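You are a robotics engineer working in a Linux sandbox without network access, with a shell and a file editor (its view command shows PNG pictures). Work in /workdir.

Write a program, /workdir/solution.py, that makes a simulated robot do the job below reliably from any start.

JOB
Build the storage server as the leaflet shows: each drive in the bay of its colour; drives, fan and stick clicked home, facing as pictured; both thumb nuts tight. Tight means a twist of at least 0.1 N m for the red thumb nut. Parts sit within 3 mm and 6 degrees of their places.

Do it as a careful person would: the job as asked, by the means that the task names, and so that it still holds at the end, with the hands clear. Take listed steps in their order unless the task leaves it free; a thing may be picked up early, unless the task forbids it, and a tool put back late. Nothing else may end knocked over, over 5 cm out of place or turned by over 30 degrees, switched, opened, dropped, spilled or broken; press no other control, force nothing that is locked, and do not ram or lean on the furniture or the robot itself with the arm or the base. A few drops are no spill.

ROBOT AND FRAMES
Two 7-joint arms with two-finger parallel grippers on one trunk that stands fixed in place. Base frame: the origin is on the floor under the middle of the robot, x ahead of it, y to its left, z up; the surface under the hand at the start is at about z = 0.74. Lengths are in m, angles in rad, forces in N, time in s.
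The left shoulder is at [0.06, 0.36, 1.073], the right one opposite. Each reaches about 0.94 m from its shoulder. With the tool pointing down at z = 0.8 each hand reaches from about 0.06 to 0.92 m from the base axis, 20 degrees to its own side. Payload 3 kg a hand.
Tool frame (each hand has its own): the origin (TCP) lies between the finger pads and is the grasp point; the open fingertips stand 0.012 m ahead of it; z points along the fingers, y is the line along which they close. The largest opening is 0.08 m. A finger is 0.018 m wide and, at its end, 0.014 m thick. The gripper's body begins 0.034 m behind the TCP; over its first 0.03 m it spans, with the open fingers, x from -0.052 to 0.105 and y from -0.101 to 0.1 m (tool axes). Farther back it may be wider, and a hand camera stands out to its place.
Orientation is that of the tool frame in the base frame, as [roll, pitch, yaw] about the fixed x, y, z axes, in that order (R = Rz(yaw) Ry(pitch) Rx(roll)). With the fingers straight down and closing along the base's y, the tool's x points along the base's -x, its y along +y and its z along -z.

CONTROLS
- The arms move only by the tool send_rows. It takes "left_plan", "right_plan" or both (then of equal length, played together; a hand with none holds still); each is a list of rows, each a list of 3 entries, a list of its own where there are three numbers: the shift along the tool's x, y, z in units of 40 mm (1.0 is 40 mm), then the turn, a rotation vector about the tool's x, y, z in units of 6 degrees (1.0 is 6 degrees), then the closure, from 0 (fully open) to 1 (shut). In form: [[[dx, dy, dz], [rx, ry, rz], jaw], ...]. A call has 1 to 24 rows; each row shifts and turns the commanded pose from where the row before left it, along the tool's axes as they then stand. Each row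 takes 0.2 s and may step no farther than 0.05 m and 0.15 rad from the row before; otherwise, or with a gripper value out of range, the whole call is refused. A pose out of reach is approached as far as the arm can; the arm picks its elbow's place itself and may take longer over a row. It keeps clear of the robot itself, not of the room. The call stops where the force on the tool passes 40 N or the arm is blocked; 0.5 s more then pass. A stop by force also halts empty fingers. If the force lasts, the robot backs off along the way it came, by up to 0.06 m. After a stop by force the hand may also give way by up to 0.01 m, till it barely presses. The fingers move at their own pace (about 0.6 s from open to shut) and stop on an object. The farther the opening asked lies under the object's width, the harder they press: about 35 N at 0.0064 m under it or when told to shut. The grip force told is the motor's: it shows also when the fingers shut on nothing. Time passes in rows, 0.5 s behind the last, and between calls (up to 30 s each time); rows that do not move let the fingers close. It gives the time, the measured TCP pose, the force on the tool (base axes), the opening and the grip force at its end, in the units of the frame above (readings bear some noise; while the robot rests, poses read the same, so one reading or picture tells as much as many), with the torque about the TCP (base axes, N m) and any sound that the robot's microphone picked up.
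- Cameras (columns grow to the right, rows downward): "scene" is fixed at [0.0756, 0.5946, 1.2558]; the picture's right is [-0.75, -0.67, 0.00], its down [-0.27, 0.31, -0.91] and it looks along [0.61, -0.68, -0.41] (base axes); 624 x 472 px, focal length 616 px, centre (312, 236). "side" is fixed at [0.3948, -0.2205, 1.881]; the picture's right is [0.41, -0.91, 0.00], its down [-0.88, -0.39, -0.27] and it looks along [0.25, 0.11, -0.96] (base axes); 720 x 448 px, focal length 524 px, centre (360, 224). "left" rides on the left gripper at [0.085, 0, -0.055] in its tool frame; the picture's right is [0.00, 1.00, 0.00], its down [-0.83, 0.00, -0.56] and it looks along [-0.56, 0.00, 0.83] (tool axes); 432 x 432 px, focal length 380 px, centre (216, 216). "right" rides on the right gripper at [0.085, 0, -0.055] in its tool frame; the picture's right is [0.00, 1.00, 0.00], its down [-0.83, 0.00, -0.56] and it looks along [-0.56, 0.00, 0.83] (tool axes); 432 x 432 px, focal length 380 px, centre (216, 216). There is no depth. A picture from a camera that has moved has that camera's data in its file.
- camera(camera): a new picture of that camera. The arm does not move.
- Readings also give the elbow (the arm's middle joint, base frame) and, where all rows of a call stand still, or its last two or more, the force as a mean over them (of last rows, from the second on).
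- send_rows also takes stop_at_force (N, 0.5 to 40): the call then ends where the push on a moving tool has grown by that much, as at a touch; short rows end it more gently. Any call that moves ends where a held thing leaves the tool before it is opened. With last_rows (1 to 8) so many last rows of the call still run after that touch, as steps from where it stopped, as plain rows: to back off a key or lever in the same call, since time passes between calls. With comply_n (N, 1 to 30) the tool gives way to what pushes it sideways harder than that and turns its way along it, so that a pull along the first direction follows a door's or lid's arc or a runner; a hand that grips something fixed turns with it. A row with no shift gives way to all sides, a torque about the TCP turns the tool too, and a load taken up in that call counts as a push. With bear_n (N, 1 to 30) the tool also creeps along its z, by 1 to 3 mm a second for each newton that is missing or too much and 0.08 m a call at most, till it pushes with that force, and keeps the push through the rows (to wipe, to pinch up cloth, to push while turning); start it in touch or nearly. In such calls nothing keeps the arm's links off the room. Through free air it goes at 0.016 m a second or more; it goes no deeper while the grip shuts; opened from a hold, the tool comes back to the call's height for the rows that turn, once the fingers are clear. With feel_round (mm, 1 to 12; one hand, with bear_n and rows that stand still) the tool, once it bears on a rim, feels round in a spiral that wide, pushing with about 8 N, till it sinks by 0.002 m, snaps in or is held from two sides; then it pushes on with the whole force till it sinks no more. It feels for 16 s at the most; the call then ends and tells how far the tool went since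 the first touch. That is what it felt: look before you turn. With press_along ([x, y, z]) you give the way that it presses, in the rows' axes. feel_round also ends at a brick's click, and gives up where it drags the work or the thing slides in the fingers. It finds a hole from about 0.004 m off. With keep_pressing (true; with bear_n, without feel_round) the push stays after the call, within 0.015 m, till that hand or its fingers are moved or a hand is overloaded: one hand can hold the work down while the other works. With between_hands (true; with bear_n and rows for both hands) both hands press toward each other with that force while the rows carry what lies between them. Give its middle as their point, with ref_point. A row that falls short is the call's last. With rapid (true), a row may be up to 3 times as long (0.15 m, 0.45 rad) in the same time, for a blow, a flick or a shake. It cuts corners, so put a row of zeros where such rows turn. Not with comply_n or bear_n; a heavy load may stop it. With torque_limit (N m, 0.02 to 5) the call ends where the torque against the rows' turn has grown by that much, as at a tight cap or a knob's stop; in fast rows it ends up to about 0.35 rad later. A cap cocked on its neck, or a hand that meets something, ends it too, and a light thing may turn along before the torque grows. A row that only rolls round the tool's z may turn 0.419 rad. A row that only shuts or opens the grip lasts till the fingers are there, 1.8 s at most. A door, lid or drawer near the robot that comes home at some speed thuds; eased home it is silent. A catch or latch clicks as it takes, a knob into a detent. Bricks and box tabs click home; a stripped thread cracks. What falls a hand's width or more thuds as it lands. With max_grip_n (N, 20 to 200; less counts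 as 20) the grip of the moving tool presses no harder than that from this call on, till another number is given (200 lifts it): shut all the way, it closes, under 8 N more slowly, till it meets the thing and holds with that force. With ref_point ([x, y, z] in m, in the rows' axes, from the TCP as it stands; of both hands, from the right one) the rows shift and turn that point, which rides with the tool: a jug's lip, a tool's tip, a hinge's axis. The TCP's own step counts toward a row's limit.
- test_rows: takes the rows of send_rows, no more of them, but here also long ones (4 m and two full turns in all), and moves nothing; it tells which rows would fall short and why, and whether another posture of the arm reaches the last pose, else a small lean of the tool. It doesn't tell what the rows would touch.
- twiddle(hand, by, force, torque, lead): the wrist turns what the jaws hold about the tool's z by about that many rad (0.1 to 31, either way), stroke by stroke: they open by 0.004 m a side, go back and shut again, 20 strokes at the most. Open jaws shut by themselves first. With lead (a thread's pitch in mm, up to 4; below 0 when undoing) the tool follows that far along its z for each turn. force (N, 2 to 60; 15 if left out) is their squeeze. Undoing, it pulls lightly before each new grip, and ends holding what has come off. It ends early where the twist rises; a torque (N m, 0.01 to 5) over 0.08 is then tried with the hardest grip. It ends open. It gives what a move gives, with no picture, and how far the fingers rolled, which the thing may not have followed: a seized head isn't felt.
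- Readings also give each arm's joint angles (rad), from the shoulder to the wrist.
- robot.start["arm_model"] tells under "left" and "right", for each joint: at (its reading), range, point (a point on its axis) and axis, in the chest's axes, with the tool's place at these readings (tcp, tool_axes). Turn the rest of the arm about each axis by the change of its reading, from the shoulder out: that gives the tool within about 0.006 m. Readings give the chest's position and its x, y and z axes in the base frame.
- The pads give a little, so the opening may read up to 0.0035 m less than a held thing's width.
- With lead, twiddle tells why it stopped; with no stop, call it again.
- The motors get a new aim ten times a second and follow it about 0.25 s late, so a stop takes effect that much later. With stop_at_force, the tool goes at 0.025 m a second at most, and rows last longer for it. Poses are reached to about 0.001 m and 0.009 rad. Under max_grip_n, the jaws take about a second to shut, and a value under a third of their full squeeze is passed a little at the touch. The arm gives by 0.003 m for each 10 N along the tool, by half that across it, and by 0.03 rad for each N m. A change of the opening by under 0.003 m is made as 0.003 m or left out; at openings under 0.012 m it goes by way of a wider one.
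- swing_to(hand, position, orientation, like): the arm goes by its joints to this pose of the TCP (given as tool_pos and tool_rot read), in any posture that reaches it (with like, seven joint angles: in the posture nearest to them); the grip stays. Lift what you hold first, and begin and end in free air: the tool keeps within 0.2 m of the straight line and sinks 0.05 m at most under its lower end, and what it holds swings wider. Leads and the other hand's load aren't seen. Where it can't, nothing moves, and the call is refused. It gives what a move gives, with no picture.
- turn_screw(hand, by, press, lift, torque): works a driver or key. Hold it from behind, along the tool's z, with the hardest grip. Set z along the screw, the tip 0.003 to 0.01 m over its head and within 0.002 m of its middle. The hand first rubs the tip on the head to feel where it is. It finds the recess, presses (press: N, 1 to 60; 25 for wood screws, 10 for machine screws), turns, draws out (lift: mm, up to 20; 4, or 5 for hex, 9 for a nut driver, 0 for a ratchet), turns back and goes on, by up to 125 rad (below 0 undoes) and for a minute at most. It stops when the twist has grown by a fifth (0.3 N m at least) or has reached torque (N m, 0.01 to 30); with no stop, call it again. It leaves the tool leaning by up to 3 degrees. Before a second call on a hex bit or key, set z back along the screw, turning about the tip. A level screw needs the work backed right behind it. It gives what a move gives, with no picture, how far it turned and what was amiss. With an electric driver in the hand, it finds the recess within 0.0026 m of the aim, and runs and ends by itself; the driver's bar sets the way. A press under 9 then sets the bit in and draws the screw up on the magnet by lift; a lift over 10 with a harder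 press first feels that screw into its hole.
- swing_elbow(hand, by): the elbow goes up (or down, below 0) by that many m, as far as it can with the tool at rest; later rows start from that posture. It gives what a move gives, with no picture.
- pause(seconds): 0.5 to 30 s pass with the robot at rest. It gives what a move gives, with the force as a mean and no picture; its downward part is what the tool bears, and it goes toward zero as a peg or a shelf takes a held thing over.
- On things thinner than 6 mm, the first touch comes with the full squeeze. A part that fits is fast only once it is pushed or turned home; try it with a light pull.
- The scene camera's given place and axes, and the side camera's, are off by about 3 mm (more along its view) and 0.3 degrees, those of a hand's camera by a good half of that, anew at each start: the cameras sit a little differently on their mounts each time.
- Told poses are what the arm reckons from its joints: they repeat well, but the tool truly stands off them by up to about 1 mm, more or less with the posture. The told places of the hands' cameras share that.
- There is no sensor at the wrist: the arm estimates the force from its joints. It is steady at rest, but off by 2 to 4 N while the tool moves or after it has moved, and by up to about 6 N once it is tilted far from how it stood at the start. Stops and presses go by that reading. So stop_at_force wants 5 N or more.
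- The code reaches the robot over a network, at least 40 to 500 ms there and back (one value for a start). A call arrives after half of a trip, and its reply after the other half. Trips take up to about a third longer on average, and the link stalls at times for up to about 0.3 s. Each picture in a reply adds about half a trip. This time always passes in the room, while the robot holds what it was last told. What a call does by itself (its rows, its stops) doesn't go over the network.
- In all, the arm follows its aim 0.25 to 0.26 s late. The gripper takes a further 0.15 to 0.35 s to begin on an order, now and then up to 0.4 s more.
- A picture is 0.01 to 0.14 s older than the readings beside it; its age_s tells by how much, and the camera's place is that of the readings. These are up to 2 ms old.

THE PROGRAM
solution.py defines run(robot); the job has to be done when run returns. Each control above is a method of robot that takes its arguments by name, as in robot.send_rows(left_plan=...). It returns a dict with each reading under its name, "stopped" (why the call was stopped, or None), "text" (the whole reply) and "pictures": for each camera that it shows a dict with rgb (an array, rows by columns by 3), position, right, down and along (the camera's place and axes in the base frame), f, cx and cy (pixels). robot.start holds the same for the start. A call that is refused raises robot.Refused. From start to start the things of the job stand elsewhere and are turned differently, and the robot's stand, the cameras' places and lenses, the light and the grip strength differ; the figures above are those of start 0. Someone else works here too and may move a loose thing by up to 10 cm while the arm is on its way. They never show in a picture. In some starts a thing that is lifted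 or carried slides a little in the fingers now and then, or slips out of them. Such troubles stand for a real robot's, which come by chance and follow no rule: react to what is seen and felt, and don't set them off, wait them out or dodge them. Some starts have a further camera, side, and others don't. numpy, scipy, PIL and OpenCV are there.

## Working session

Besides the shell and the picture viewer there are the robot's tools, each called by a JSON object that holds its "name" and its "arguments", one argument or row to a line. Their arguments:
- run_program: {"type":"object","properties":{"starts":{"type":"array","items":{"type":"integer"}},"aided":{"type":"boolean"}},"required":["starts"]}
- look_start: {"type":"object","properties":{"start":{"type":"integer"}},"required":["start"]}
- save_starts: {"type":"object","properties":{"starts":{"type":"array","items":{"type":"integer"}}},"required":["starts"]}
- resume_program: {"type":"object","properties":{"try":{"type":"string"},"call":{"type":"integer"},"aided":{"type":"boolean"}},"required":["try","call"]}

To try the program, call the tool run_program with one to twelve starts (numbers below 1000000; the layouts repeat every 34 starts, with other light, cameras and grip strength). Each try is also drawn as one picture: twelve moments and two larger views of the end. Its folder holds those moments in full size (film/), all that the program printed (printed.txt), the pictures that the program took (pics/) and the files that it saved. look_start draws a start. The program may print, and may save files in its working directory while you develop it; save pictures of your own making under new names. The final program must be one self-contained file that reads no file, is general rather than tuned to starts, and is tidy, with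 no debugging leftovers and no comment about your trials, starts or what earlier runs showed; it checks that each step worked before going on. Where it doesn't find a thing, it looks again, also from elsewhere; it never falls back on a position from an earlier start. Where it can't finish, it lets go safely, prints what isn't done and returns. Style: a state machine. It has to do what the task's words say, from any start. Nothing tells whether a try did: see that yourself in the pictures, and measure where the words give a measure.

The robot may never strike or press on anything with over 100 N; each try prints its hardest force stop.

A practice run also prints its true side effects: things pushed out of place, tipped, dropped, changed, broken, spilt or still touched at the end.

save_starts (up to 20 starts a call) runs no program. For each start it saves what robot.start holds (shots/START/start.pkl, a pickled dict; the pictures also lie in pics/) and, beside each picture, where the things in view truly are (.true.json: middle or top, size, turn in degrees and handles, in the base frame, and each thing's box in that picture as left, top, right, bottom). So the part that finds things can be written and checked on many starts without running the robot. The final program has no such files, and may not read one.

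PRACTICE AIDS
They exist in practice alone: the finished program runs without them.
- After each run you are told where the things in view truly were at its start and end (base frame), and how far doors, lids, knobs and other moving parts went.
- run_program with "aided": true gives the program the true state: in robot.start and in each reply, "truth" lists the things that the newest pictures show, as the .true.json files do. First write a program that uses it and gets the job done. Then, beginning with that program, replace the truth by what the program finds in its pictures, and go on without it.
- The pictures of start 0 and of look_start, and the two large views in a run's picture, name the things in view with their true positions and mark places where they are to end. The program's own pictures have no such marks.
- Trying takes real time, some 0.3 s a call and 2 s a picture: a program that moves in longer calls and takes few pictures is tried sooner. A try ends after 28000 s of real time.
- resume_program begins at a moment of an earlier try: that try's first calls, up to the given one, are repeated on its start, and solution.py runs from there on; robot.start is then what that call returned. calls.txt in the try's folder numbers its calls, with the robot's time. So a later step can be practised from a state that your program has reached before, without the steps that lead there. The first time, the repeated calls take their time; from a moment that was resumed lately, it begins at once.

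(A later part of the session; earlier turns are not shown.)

View /workdir/runs/039_start1083/film.png

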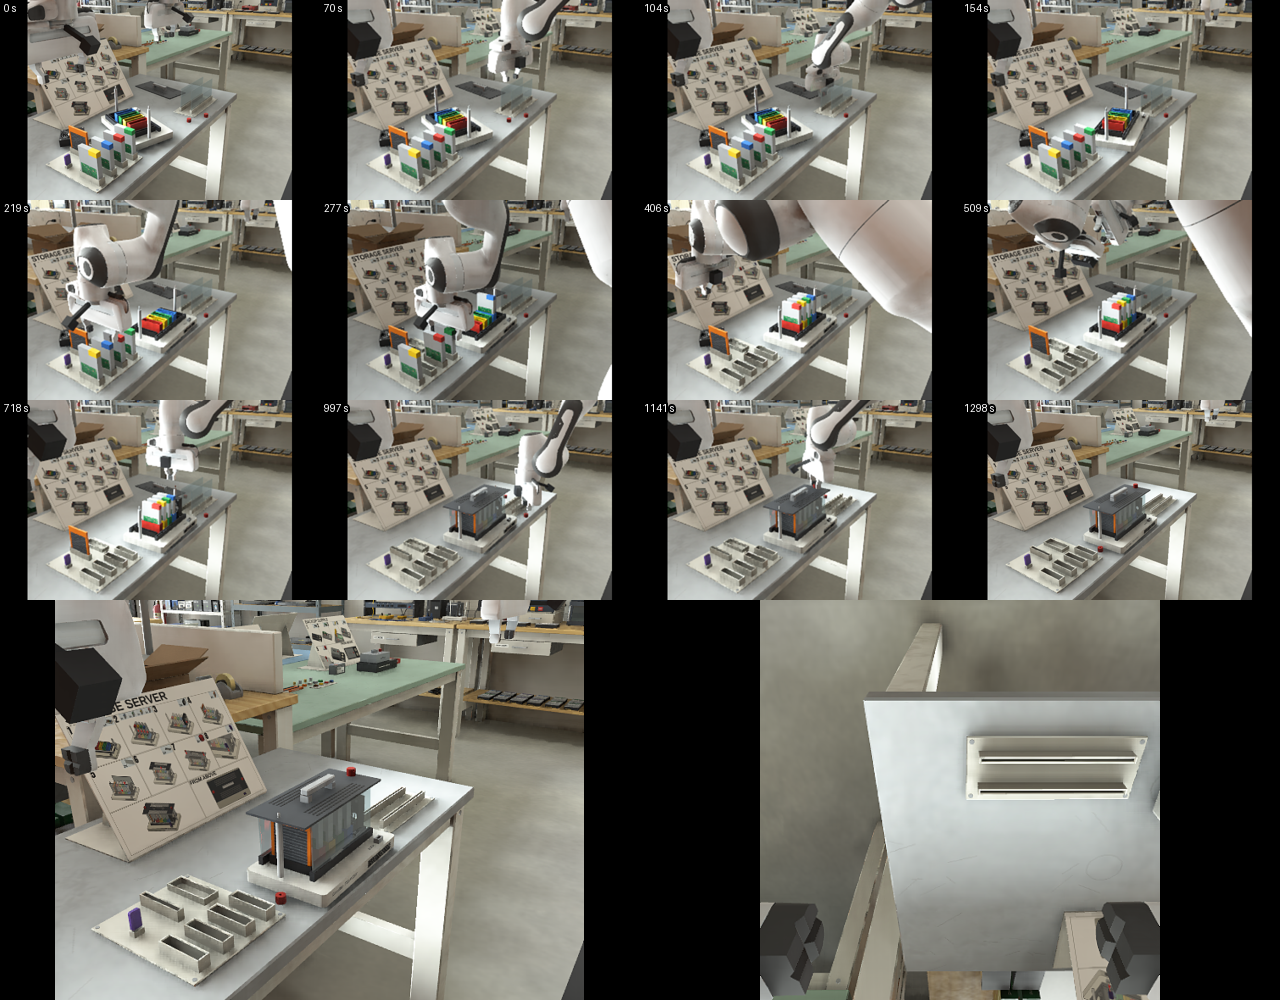

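```bash
cd /workdir && wc -l src/*.py && cat src/g_job.py
```

```text
   148 src/a_geom.py
   215 src/b_arm.py
   431 src/c_see.py
   181 src/d_shapes.py
   318 src/e_world.py
   375 src/f_plan.py
   553 src/g_job.py
    91 src/z_dev.py
  2312 total


# ---------------------------------------------------------------- the job

class State(enum.Enum):
    (SURVEY, CHOOSE, SLIDE, DRAG, PICK, HAND_OVER, CARRY, SET_DOWN, INSERT, REGRIP,
     PRESS, TAMP, SCREW, CHECK, RECOVER, FINISH, DONE) = range(17)


class Step:
    """A place in the chassis, the things that may go there, and how they are made fast.

    The hand lets go short of the place where it would touch a neighbour. Over that goal lies the mouth of a slot
    that the thing is tucked into, and the thing may stand proud by so much before it is made fast. All are in mm."""

    def __init__(self, things, position, fastening, proud, any_way=False, short=0.0, mouth=0.0):
        self.things, self.seat, self.fastening, self.any_way = things, shift(*np.multiply(position, MM)), fastening, any_way
        self.proud, self.short, self.mouth = proud * MM, short * MM, mouth * MM
        self.felt, self.done, self.misses, self.pushes = False, False, 0, 0

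    def fits(self, grip):
        """A nut is screwed on with the hand along its axis."""
        return self.fastening is not State.SCREW or grip.straight


def leaflet_steps(world):
    lid_top = POST_TOP + LID_THICKNESS
    return [*(Step([drive], (x, 0, DECK), State.PRESS, 18) for drive, x in zip(world.drives, BAYS.values())),
            Step([world.fan], (FAN_X, 0, DECK), State.PRESS, 0, short=12, mouth=4),
            Step([world.filter], (FILTER_X, 0, DECK), State.TAMP, 12, mouth=18),
            *(Step(world.panels, (0, y, DECK), State.TAMP, 10, mouth=16) for y in (GROOVE_Y, -GROOVE_Y)),
            Step([world.lid], (0, 0, POST_TOP), None, 3, any_way=True),
            *(Step(world.nuts, (x, 0, lid_top), State.SCREW, 6.6, any_way=True) for x in (POST_X, -POST_X)),
            Step([world.stick], (*PORT, DECK), State.PRESS, 5)]


def station(x, y, lean, yaw=0):
    """The tool's pose from which its camera looks down on the bench."""
    return shift(x, y, BENCH_Z + 0.56) @ turn(z=yaw * DEG) @ turn(y=-lean * DEG) @ frame(rotation=[[0, -1, 0], [-1, 0, 0], [0, 0, -1]]) @ inverse(CAMERA)


STATIONS = [[station(0.57, 0.3, 10), station(0.57, 0.04, 10), station(0.57, -0.2, 10), station(0.6, -0.42, 10, -15)],
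            [station(0.78, -0.48, 0, -15), station(0.78, -0.25, 0), station(0.78, 0.0, 0), station(0.78, 0.27, 0)]]
NUT_PITCH = 0.8
TWISTS = ((15, 0.2), (15, 0.2), (40, 0.2), (40, 0.18), (40, 0.16), (40, 0.14), (40, 0.14))
PATIENCE = 80
REPEAT_COST = 0.4


def moved(before, after):
    distance, angle = apart(before, after)
    return distance > 12 * MM or angle > 12 * DEG


class Build:
    """The state machine. Each state's method does its part and returns the next state."""

    def __init__(self, robot):
        self.link = Link(robot)
        self.world = World(self.link)
        self.planner = Planner(self.world)
        self.steps = leaflet_steps(self.world)
        self.step = self.thing = self.plan = self.tool = None
        self.aligned = False
        self.keep_out = Boxes()
        self.effort = self.surveys = 0

    def run(self):
        state = State.SURVEY
        while state is not State.DONE:
            self.effort += 1
            if self.effort > 2 * PATIENCE:
                state = State.FINISH
            try:
                state = getattr(self, state.name.lower())()
            except Trouble as trouble:
                print(f"{state.name}: {trouble}")
                self.effort += 5
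                state = State.RECOVER

    # ------------------------------------------------------------ moves

    def travel(self, arm, goal):
        if arm.wandered > (1.2 if self.world.load(arm) else 0.6):
            self.park(arm)
        self.go(arm, goal)

    def go(self, arm, goal):
        if sum(apart(arm.pose, goal)) > 5 * MM:
            poses = self.planner.route(arm, goal)
            stopped = arm.follow(poses) if poses else "no free way"
            if stopped or moved(arm.pose, goal):
                raise Trouble(f"the {arm.side} hand did not arrive: {stopped}")

    def skim(self, thing, goal):
        """Carries the thing close over the others until the tool is over the goal, if there is such a way. Returns whether it did."""
        arm = thing.carrier
        route = self.planner.low_route(thing, held(thing), arm.pose, goal)
        ways = ([raised(pose, extra) for pose in route.poses] for extra in (0, 0.015, 0.04))
        poses = next((way for way in ways if self.planner.room(arm, way) > 2 * MM), None)
        if not poses:
            return False
        poses = [arm.pose, *arm.chain.between(arm.pose, poses[0], 0.012), *poses[1:]]
        summit = len(poses) - int(np.argmax([round(pose[2, 3], 4) for pose in poses[::-1]]))
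        stopped = arm.follow(poses[1:summit]) or arm.follow(poses[summit:], stop_at_force=12)
        self.feel_load(arm)
        if stopped:
            raise Trouble(f"the {arm.side} hand did not get through: {stopped}")
        return True

    def park(self, arm):
        goal = shift(0.45, -0.5 * arm.chain.sign, BENCH_Z + 0.38) @ DOWN
        if moved(arm.pose, goal):
            self.go(arm, goal)
        if arm.wandered > 0.3:
            arm.straighten()

    def rise(self, arm):
        """Lifts the hand straight up over the things, gently at first."""
        top = above(arm.pose, self.planner.riding(arm))
        if top[2, 3] > arm.pose[2, 3] + 5 * MM:
            clear = raised(arm.pose, min(0.04, top[2, 3] - arm.pose[2, 3]))
            stopped = arm.follow(arm.chain.between(arm.pose, clear, 0.006) + arm.chain.between(clear, top, 0.02))
            self.feel_load(arm)
            if stopped and stopped != OUT_OF_REACH:
                raise Trouble(f"the {arm.side} hand could not rise: {stopped}")

    def descend(self, arm, goal, force=8, step=0.012, up=UP):
        """Goes over the goal and down to it, stopping at a touch. Returns the height that is left."""
        over = shift(*up * (arm.pose[2, 3] - goal[2, 3]) / up[2]) @ goal
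        arm.follow(arm.chain.between(arm.pose, over, 0.012) + [over] + arm.chain.between(over, goal, step), stop_at_force=force)
        self.feel_load(arm)
        return arm.pose[2, 3] - goal[2, 3]

    def come_down(self, arm, goal, force=8, up=UP):
        if self.descend(arm, goal, force, up=up) > 3 * MM:
            raise Trouble(f"the {arm.side} hand met something on its way down")

    def feel_load(self, arm):
        load = self.world.load(arm)
        if load and arm.empty:
            raise Trouble(f"the {load.name} slipped out")

    def reach_for(self, thing, arm, grip):
        """Brings the open hand down round the thing and shuts it. Returns False if the thing had moved."""
        world, planned = self.world, thing.pose
        grip.cost += REPEAT_COST
        self.park(world.other(arm))
        obstacles = world.solids(thing, world.bench, world.rack)
        openings = [min(grip.width + spare * MM, FULL_OPENING) for spare in (20, 12)]
        arm.opening = next((opening for opening in openings if opening > grip.release and not grip.roll
                            and arm.hand(opening).at(planned @ grip.approach).gap(obstacles) > 4 * MM), grip.release)
        self.travel(arm, above(planned @ grip.approach, arm.hand()))
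        for lift in (0.04, 0.0):
            view = world.picture(arm)
            if view.frames(view.project((thing.pose @ grip.pose)[:3, 3])[0], 30):
                if not world.locate(thing, [view]) or moved(planned, thing.pose):
                    self.rise(arm)
                    return False
            if grip.snug and not lift:
                self.straddle(thing, arm, thing.pose @ grip.pose)
            else:
                up = grip.way_out(thing.pose)
                self.come_down(arm, shift(*lift * up) @ thing.pose @ grip.approach, 10, up)
        self.take(thing, arm, grip)
        return True

    def straddle(self, thing, arm, tool):
        """Gets the jaws round a thing as wide as their opening.

        With the hand rolled a little, one finger feels the thing's top. The other, beside it, shoves it into line."""
        up = max(np.r_[thing.pose[:3, :3].T, -thing.pose[:3, :3].T], key=lambda axis: axis[2])
        obstacles = self.world.solids(thing, self.world.bench)
        side = max((1, -1), key=lambda side: thing.solid.at(shift(*0.004 * up - 0.012 * side * tool[:3, 1])).gap(obstacles))
        across = side * tool[:3, 1]
        tip = min(place(tool, [(x, side * FULL_OPENING / 2, FINGERTIP) for x in (-9 * MM, 9 * MM)]), key=lambda point: point @ up)
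        depth = ((thing.solid.corners() - tip) @ up).max() / MM

        def pose(out, under, roll=1.5):
            return shift(*tip + (out * across + (depth - under) * up) * MM) @ turn(*roll * DEG * np.cross(up, across)) @ shift(*-tip) @ tool

        def under():
            return depth - (place(arm.pose @ inverse(tool), tip) - tip) @ up / MM

        self.come_down(arm, pose(2.5, -4))
        self.descend(arm, pose(2.5, 7), 5, 1 * MM)
        touch = under()
        for start, end in ((2.5, -4), (-4, -6), (-6, -8), (-8, -10)):
            arm.creep([pose(start, touch - 1), pose(end, touch - 1), pose(end - 0.5, touch + 1), pose(end - 0.5, depth, 0)], 34)
            if under() > touch + min(4, 0.45 * depth):
                break

    def tuck(self, thing, goal, step):
        """Lowers a long thing into its slot. The corner under the hand goes in first and finds the slot's end, then the rest swings down."""
        arm, tool, mouth = thing.carrier, inverse(thing.local), step.mouth
        half = thing.shape.solid.half[0] * [1, 1, 0]
        corner = np.sign(tool[:3, 3]) * half * (half == half.max())
        along, across = unit(corner), unit(np.cross(UP, corner))

        def pose(inside, height, aside=0, tilt=8 * DEG):
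            return goal @ shift(*corner + (aside * across - inside * along) * MM + height * UP) @ turn(*tilt * across) @ shift(*-corner) @ tool

        slack = 1.5 * (step.misses % 3)
        sway, beyond = 0.012 * half.max() / MM + slack / 3, 0.03 * half.max() / MM + slack
        path = [pose(4 + slack, mouth + under * MM, side * sway) for under, side in ((3, 0), (0, 0), (-1.5, 1), (-3, -1), (-5, 1), (-9, 0))]
        arm.creep(path + [pose(-beyond, mouth - 9 * MM), pose(-beyond, max(mouth - 10 * MM, 0), tilt=0)], 20)

    def take(self, thing, arm, grip):
        arm.set_opening(max(grip.width - 8 * MM, 0))
        if not -min(4 * MM, 0.6 * grip.width) < arm.gap - grip.width < 2.5 * MM + 0.012 * abs(grip.roll):
            arm.set_opening(min(max(arm.gap, grip.width) + 10 * MM, FULL_OPENING))
            raise Trouble(f"the {arm.side} hand missed the {thing.name}")
        arm.width = grip.width
        miss = (inverse(arm.pose) @ thing.pose @ grip.approach)[:3, 3] * [1, 0, 1]
        askew = thing.fallen and not thing.small and not square(thing.pose)
        thing.play = np.array([2.5 * MM, 2 * MM, 3 * DEG] if askew else [1.2 * MM, 0.1 * MM, 0.4 * DEG + min(thing.shape.lean, DEG)])
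        thing.carrier, thing.local = arm, shift(*miss) @ inverse(grip.pose)

    def let_go(self, arm):
        thing = self.world.load(arm)
        thing.put(thing.pose)
        arm.set_opening(loose(arm.width))

    def over_top(self, thing, arm, grip, height):
        """Brings the shut fingertips this high over the thing's top."""
        self.park(self.world.other(arm))
        arm.opening = 0.0
        self.travel(arm, above(thing.pose @ grip.pose, arm.hand()))
        self.descend(arm, raised(thing.pose @ grip.pose, height))

    def over_seated(self, thing):
        """Gets ready to press on a thing in the chassis. Returns the arm and its pose in touch with the seated thing."""
        self.step.pushes += 1
        holds = self.planner.holds(thing, raised(thing.pose, 2 * MM), self.planner.every_hold(thing.presses))
        if not holds:
            raise Trouble(f"no way to press the {thing.name}")
        _, arm, grip = holds[0]
        self.over_top(thing, arm, grip, self.step.short + 6 * MM)
        return arm, thing.pose @ grip.pose

    def seat(self, thing):
        """Takes the thing to be in the place of this step, whichever way round it was put there."""
        seats = [self.world.chassis.pose @ self.step.seat @ spin for spin in thing.alike]
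        thing.put(min(seats, key=lambda seat: sum(apart(seat, thing.pose))), self.world.chassis)

    def arrange(self, thing, step):
        """Plans how the thing gets to the step's place or, with no step, out of the way. Returns the state that begins it."""
        planner, arm = self.planner, thing.carrier
        self.thing, self.step = thing, step
        goals = []
        if step:
            spins = thing.alike if step.any_way or thing.fallen and thing is self.world.stick else thing.alike[:1]
            goals = [raised(self.world.chassis.pose @ step.seat @ spin, step.short) for spin in spins]

        def carry(starts):
            return planner.carry(thing, starts, goals, step and step.fits, self.keep_out)

        self.plan = carry([held(thing)] if arm else planner.grasps(thing))
        if self.plan:
            return State.PICK if not arm else State.HAND_OVER if self.plan.second else State.CARRY
        if arm:
            return self.put_back(thing)
        self.plan = planner.haul(thing, carry)
        return State.DRAG

    def put_back(self, thing):
        """A held thing that can't go on returns to where it was taken, to be taken another way."""
        self.effort += 5
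        self.plan = self.planner.direct(thing, [held(thing)], [thing.origin])
        if not self.plan:
            raise Trouble(f"no way to move the {thing.name}")
        return State.CARRY

    # ------------------------------------------------------------ states

    def survey(self):
        """Looks over the bench, and again from other places while something is missing."""
        world, views = self.world, []
        aside = (0, 0.05, -0.05)[self.surveys % 3]
        self.surveys += 1
        for stations in STATIONS:
            for pose in stations:
                arm = world.arms[int(pose[1, 3] < -0.1)]
                self.park(world.other(arm))
                arm.opening = 0.05 if arm.camera_offset is None else FULL_OPENING
                self.travel(arm, shift(0, aside, -abs(aside)) @ pose)
                views.append(world.picture(arm))
            missing = [thing.name for thing in world.things if thing.lost and not world.locate(thing, views)]
            if not missing:
                return State.CHOOSE
        raise Trouble(f"not found: {', '.join(missing)}")

    def choose(self):
        """Decides what is to be moved next."""
        world, planner = self.world, self.planner
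        if any(map(world.load, world.arms)):
            return self.arrange(self.thing, self.step) if self.effort <= PATIENCE else self.put_back(self.thing)
        if self.effort > PATIENCE:
            return State.FINISH
        if any(thing.lost for thing in world.things):
            return State.SURVEY
        distance, angle = apart(world.chassis.pose, planner.stand())
        if not self.aligned and distance < 15 * MM and angle < 5 * DEG:
            self.aligned, self.effort = True, 0
        if not self.aligned:
            self.plan, blockers, swept = planner.slide_path()
            self.keep_out = Boxes.joined([SERVER.at(planner.stand()), swept])
            return self.arrange(blockers[0], None) if blockers else State.SLIDE
        self.keep_out = SERVER.at(world.chassis.pose)
        for nut in () if world.lid.carrier else planner.stranded(self.keep_out):
            with contextlib.suppress(Trouble):
                return self.arrange(nut, None)
        steps = [step for step in self.steps if not step.done]
        if not steps:
            return State.FINISH
        for step in sorted((step for step in steps if step.things[0] in world.drives), key=lambda step: not step.things[0].fallen):
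            with contextlib.suppress(Trouble):
                return self.arrange(step.things[0], step)
        step = steps[0]
        seat = world.chassis.pose @ step.seat
        return self.arrange(min((thing for thing in step.things if thing.carrier is None), key=lambda thing: apart(thing.pose, seat)[0]), step)

    def drag(self):
        """Slides a thing that can't be gripped where it lies to a better place, under the shut fingertips."""
        (_, arm, grip), way = self.plan
        self.effort += 8
        self.over_top(self.thing, arm, grip, 6 * MM)
        self.descend(arm, raised(arm.pose, -0.014), 6, 1.5 * MM)
        pressing = raised(arm.pose, -3 * MM)
        arm.follow([pressing, *arm.chain.between(pressing, shift(*way) @ pressing, 5 * MM)], stop_at_force=25)
        self.rise(arm)
        self.world.locate(self.thing, [self.world.picture(arm)])
        return State.CHOOSE

    def slide(self):
        """Slides the chassis toward its stand, holding it by a bay and taking some of its weight."""
        chassis = self.world.chassis
        (_, arm, grip), poses = self.planner.slide_hold(self.plan)
        if self.reach_for(chassis, arm, grip):
            steps = [inverse(a @ grip.pose) @ b @ grip.pose for a, b in zip(poses, poses[1:])]
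            stopped = arm.follow(list(itertools.accumulate(steps, np.matmul, initial=raised(arm.pose, 4 * MM))))
            self.let_go(arm)
            self.rise(arm)
            self.world.locate(chassis, [self.world.picture(arm)])
            if stopped:
                raise Trouble(f"the chassis stuck: {stopped}")
        return State.CHOOSE

    def pick(self):
        """Takes the thing and tries it with a light pull. One that holds fast in its place has clicked or is on its thread."""
        thing, step, (_, arm, grip) = self.thing, self.step, self.plan.first
        if not self.reach_for(thing, arm, grip):
            return State.CHOOSE
        thing.origin, start = thing.pose, arm.pose
        in_place = step and step.fastening in (State.PRESS, State.SCREW) and apart(thing.pose, self.world.chassis.pose @ step.seat)[0] < 6 * MM
        fast = arm.creep([raised(start, LIFT)], 9 if in_place else 25)
        self.feel_load(arm)
        if thing.fallen and thing in self.world.panels:
            return self.missed()
        if not fast:
            return State.HAND_OVER if self.plan.second else State.CARRY
        self.descend(arm, start)
        if in_place and step.fastening is State.SCREW:
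            return State.SCREW
        self.let_go(arm)
        self.rise(arm)
        if not in_place:
            raise Trouble(f"the {thing.name} is stuck")
        step.felt = True
        self.seat(thing)
        return State.CHECK

    def hand_over(self):
        world, thing = self.world, self.thing
        giver, (_, taker, grip) = thing.carrier, self.plan.second
        self.rise(giver)
        self.travel(giver, self.plan.meeting @ inverse(thing.local))
        world.gauge(thing, [world.picture(giver)])
        taker.opening = min(grip.width + 12 * MM, FULL_OPENING)
        self.travel(taker, thing.pose @ grip.pose @ shift(z=-0.06))
        view = world.picture(taker)
        seen, _ = fit(thing.shape, thing.pose, [view], Boxes(), thing.shape.middle(thing.pose), [2 * MM] * 3 + [1 * DEG] * 3)
        if taker.follow(taker.chain.between(taker.pose, seen @ grip.pose @ shift(z=-0.04), 0.012)
                        + [seen @ grip.pose @ shift(z=z) for z in np.linspace(-0.04, 0, 5)], stop_at_force=8):
            raise Trouble("the hands met at the handover")
        thing.put(seen, giver)
        self.take(thing, taker, grip)
        giver.set_opening(loose(giver.width))
        giver.follow([giver.pose @ shift(z=-back) for back in np.r_[np.arange(0.003, 0.025, 0.003), 0.04, 0.06, 0.08]])
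        self.feel_load(taker)
        world.gauge(thing, [world.picture(taker)])
        self.park(giver)
        return State.CHOOSE

    def carry(self):
        """Brings the thing just over its goal and measures both. Panels, whose tilt in the fingers can't be seen, go high."""
        world, thing, step = self.world, self.thing, self.plan.final and self.step
        arm, chassis, goal = thing.carrier, world.chassis, self.plan.goal
        seat, planned, entry = inverse(chassis.pose) @ goal, goal @ inverse(thing.local), self.planner.entry(thing, goal)
        self.park(world.other(arm))
        if thing in world.panels or not self.skim(thing, raised(planned, entry)):
            self.rise(arm)
            over = above(planned, self.planner.riding(arm))
            if not self.planner.route(arm, over):
                return self.put_back(thing)
            self.travel(arm, over)
        for near in (False, True):
            views = [world.picture(arm)]
            self.feel_load(arm)
            world.gauge(thing, views)
            if step and thing is not world.lid:
                world.refine(chassis, views)
                goal = chassis.pose @ seat
            self.tool = goal @ inverse(thing.local)
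            if moved(planned, self.tool):
                self.rise(arm)
                return State.CHOOSE
            if not near and self.descend(arm, raised(self.tool, entry)) > 3 * MM:
                return self.missed()
        return State.INSERT if step else State.SET_DOWN

    def missed(self):
        """The held thing met something too early."""
        if self.step:
            self.step.misses += 1
            if self.thing in self.world.panels:
                return State.REGRIP
        raise Trouble(f"the {self.thing.name} did not reach its place")

    def set_down(self):
        arm = self.thing.carrier
        self.descend(arm, raised(self.tool, -3 * MM), 9, 2 * MM)
        self.let_go(arm)
        self.rise(arm)
        self.world.locate(self.thing, [self.world.picture(arm)])
        return State.CHOOSE

    def insert(self):
        """Lowers the thing into its place, feeling for the opening if it has to."""
        thing, step, arm, tool = self.thing, self.step, self.thing.carrier, self.tool
        self.link.clicked, step.pushes = False, 0
        if step.mouth:
            self.tuck(thing, tool @ thing.local, step)
        left = self.descend(arm, raised(tool, -3 * MM), 9, 2 * MM) - 3 * MM
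        if left > step.proud and not step.mouth:
            arm.send([np.eye(4)] * 2, bear_n=8, feel_round=5, press_along=(-UP @ arm.pose[:3, :3]).tolist())
            self.feel_load(arm)
            left = arm.pose[2, 3] - tool[2, 3]
        if left > step.proud:
            return self.missed()
        if step.fastening is State.SCREW:
            return State.SCREW
        if step.fastening is State.PRESS and not step.short and not self.link.clicked:
            self.descend(arm, raised(tool, -10 * MM), 34, 1 * MM)
        step.felt = self.link.clicked if step.fastening is State.PRESS else step.fastening is None
        self.let_go(arm)
        self.seat(thing)
        self.rise(arm)
        return State.CHECK if step.felt else step.fastening

    def regrip(self):
        """Stands a panel, which may have slid in the fingers unseen, on the deck beside its groove and takes it anew."""
        thing, arm = self.thing, self.thing.carrier
        grip = min(thing.grips, key=lambda grip: sum(apart(grip.pose, inverse(thing.local))))
        self.effort += 5
        self.rise(arm)
        stand = self.plan.goal @ shift(y=9 * MM * np.sign(self.step.seat[1, 3]))
        self.descend(arm, raised(stand @ grip.pose, 0.03))
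        self.descend(arm, raised(stand @ grip.pose, -4 * MM), 14, 2 * MM)
        self.let_go(arm)
        thing.put(stand)
        self.descend(arm, stand @ grip.pose)
        self.take(thing, arm, grip)
        self.rise(arm)
        return State.CHOOSE

    def press(self):
        """Presses the thing down with the shut fingertips, ever more firmly, until it snaps home."""
        arm, goal = self.over_seated(self.thing)
        for force, pace in ((34, 1 * MM), (40, 2 * MM)):
            if not self.link.clicked:
                self.descend(arm, raised(goal, -16 * MM), force, pace)
        self.step.felt = self.link.clicked
        self.rise(arm)
        return State.CHECK

    def tamp(self):
        """Presses lightly on the thing's top and feels that it is where it should be."""
        arm, goal = self.over_seated(self.thing)
        self.step.felt = abs(self.descend(arm, raised(goal, -6 * MM), 14, 1.5 * MM) - 6 * MM) < 2.5 * MM
        self.rise(arm)
        return State.CHECK

    def screw(self):
        """Runs the nut down its stud until the twist rises."""
        arm = self.thing.carrier
        self.seat(self.thing)
        arm.exact, arm.opening = None, 0.03
        for squeeze, torque in TWISTS:
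            why = self.link.call("twiddle", hand=arm.side, by=20, force=squeeze, torque=torque, lead=NUT_PITCH)["text"].partition("stopped:")[2]
            if why:
                break
        self.step.felt = "torque asked" in why
        self.rise(arm)
        return State.CHECK

    def check(self):
        """The step is done if the thing was felt to go home and isn't seen elsewhere. Else it is pressed again, or counts as loose."""
        world, thing, step = self.world, self.thing, self.step
        arm = min(world.arms, key=lambda arm: apart(arm.pose, thing.pose)[0])
        views = [world.picture(arm)]
        world.refine(world.chassis, views)
        seat = thing.pose
        thing.fallen, thing.origin = not step.felt, seat
        seen = thing not in world.panels and world.locate(thing, views)
        in_place = not seen or apart(seat, thing.pose)[0] < step.short + 9 * MM and thing.pose[2, 2] > np.cos(7 * DEG)
        if in_place and (step.felt or step.fastening in (State.PRESS, State.TAMP) and step.pushes < 2):
            thing.put(seat, world.chassis)
            if not step.felt:
                return step.fastening
            step.done, self.effort = True, 0
            return State.CHOOSE
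        thing.carrier, thing.local, step.felt = None, thing.pose, False
        raise Trouble(f"the {thing.name} is not home")

    def recover(self):
        """Frees the hands. A thing that slipped out has to be found again."""
        world = self.world
        for arm in world.arms:
            load = world.load(arm)
            if load and (arm.empty or load is world.chassis):
                self.let_go(arm)
                load.lost, load.fallen = True, load is not world.chassis
                load.seat = self.step and self.step.seat
            self.rise(arm)
        return State.CHECK if self.step and not self.step.done and self.thing.carrier is world.chassis else State.CHOOSE

    def finish(self):
        """Sets down whatever is still held, clears the hands and tells what is left undone."""
        for arm in self.world.arms:
            with contextlib.suppress(Trouble):
                if self.world.load(arm):
                    self.descend(arm, raised(arm.pose, BENCH_Z - lowest(self.planner.riding(arm).at(arm.pose))))
                    self.let_go(arm)
                self.rise(arm)
                self.park(arm)
        undone = [step.things[0].name for step in self.steps if not step.done]
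        print(f"Not done: {', '.join(undone)}" if undone else "The server is built.")
        return State.DONE


def run(robot):
    Build(robot).run()
```

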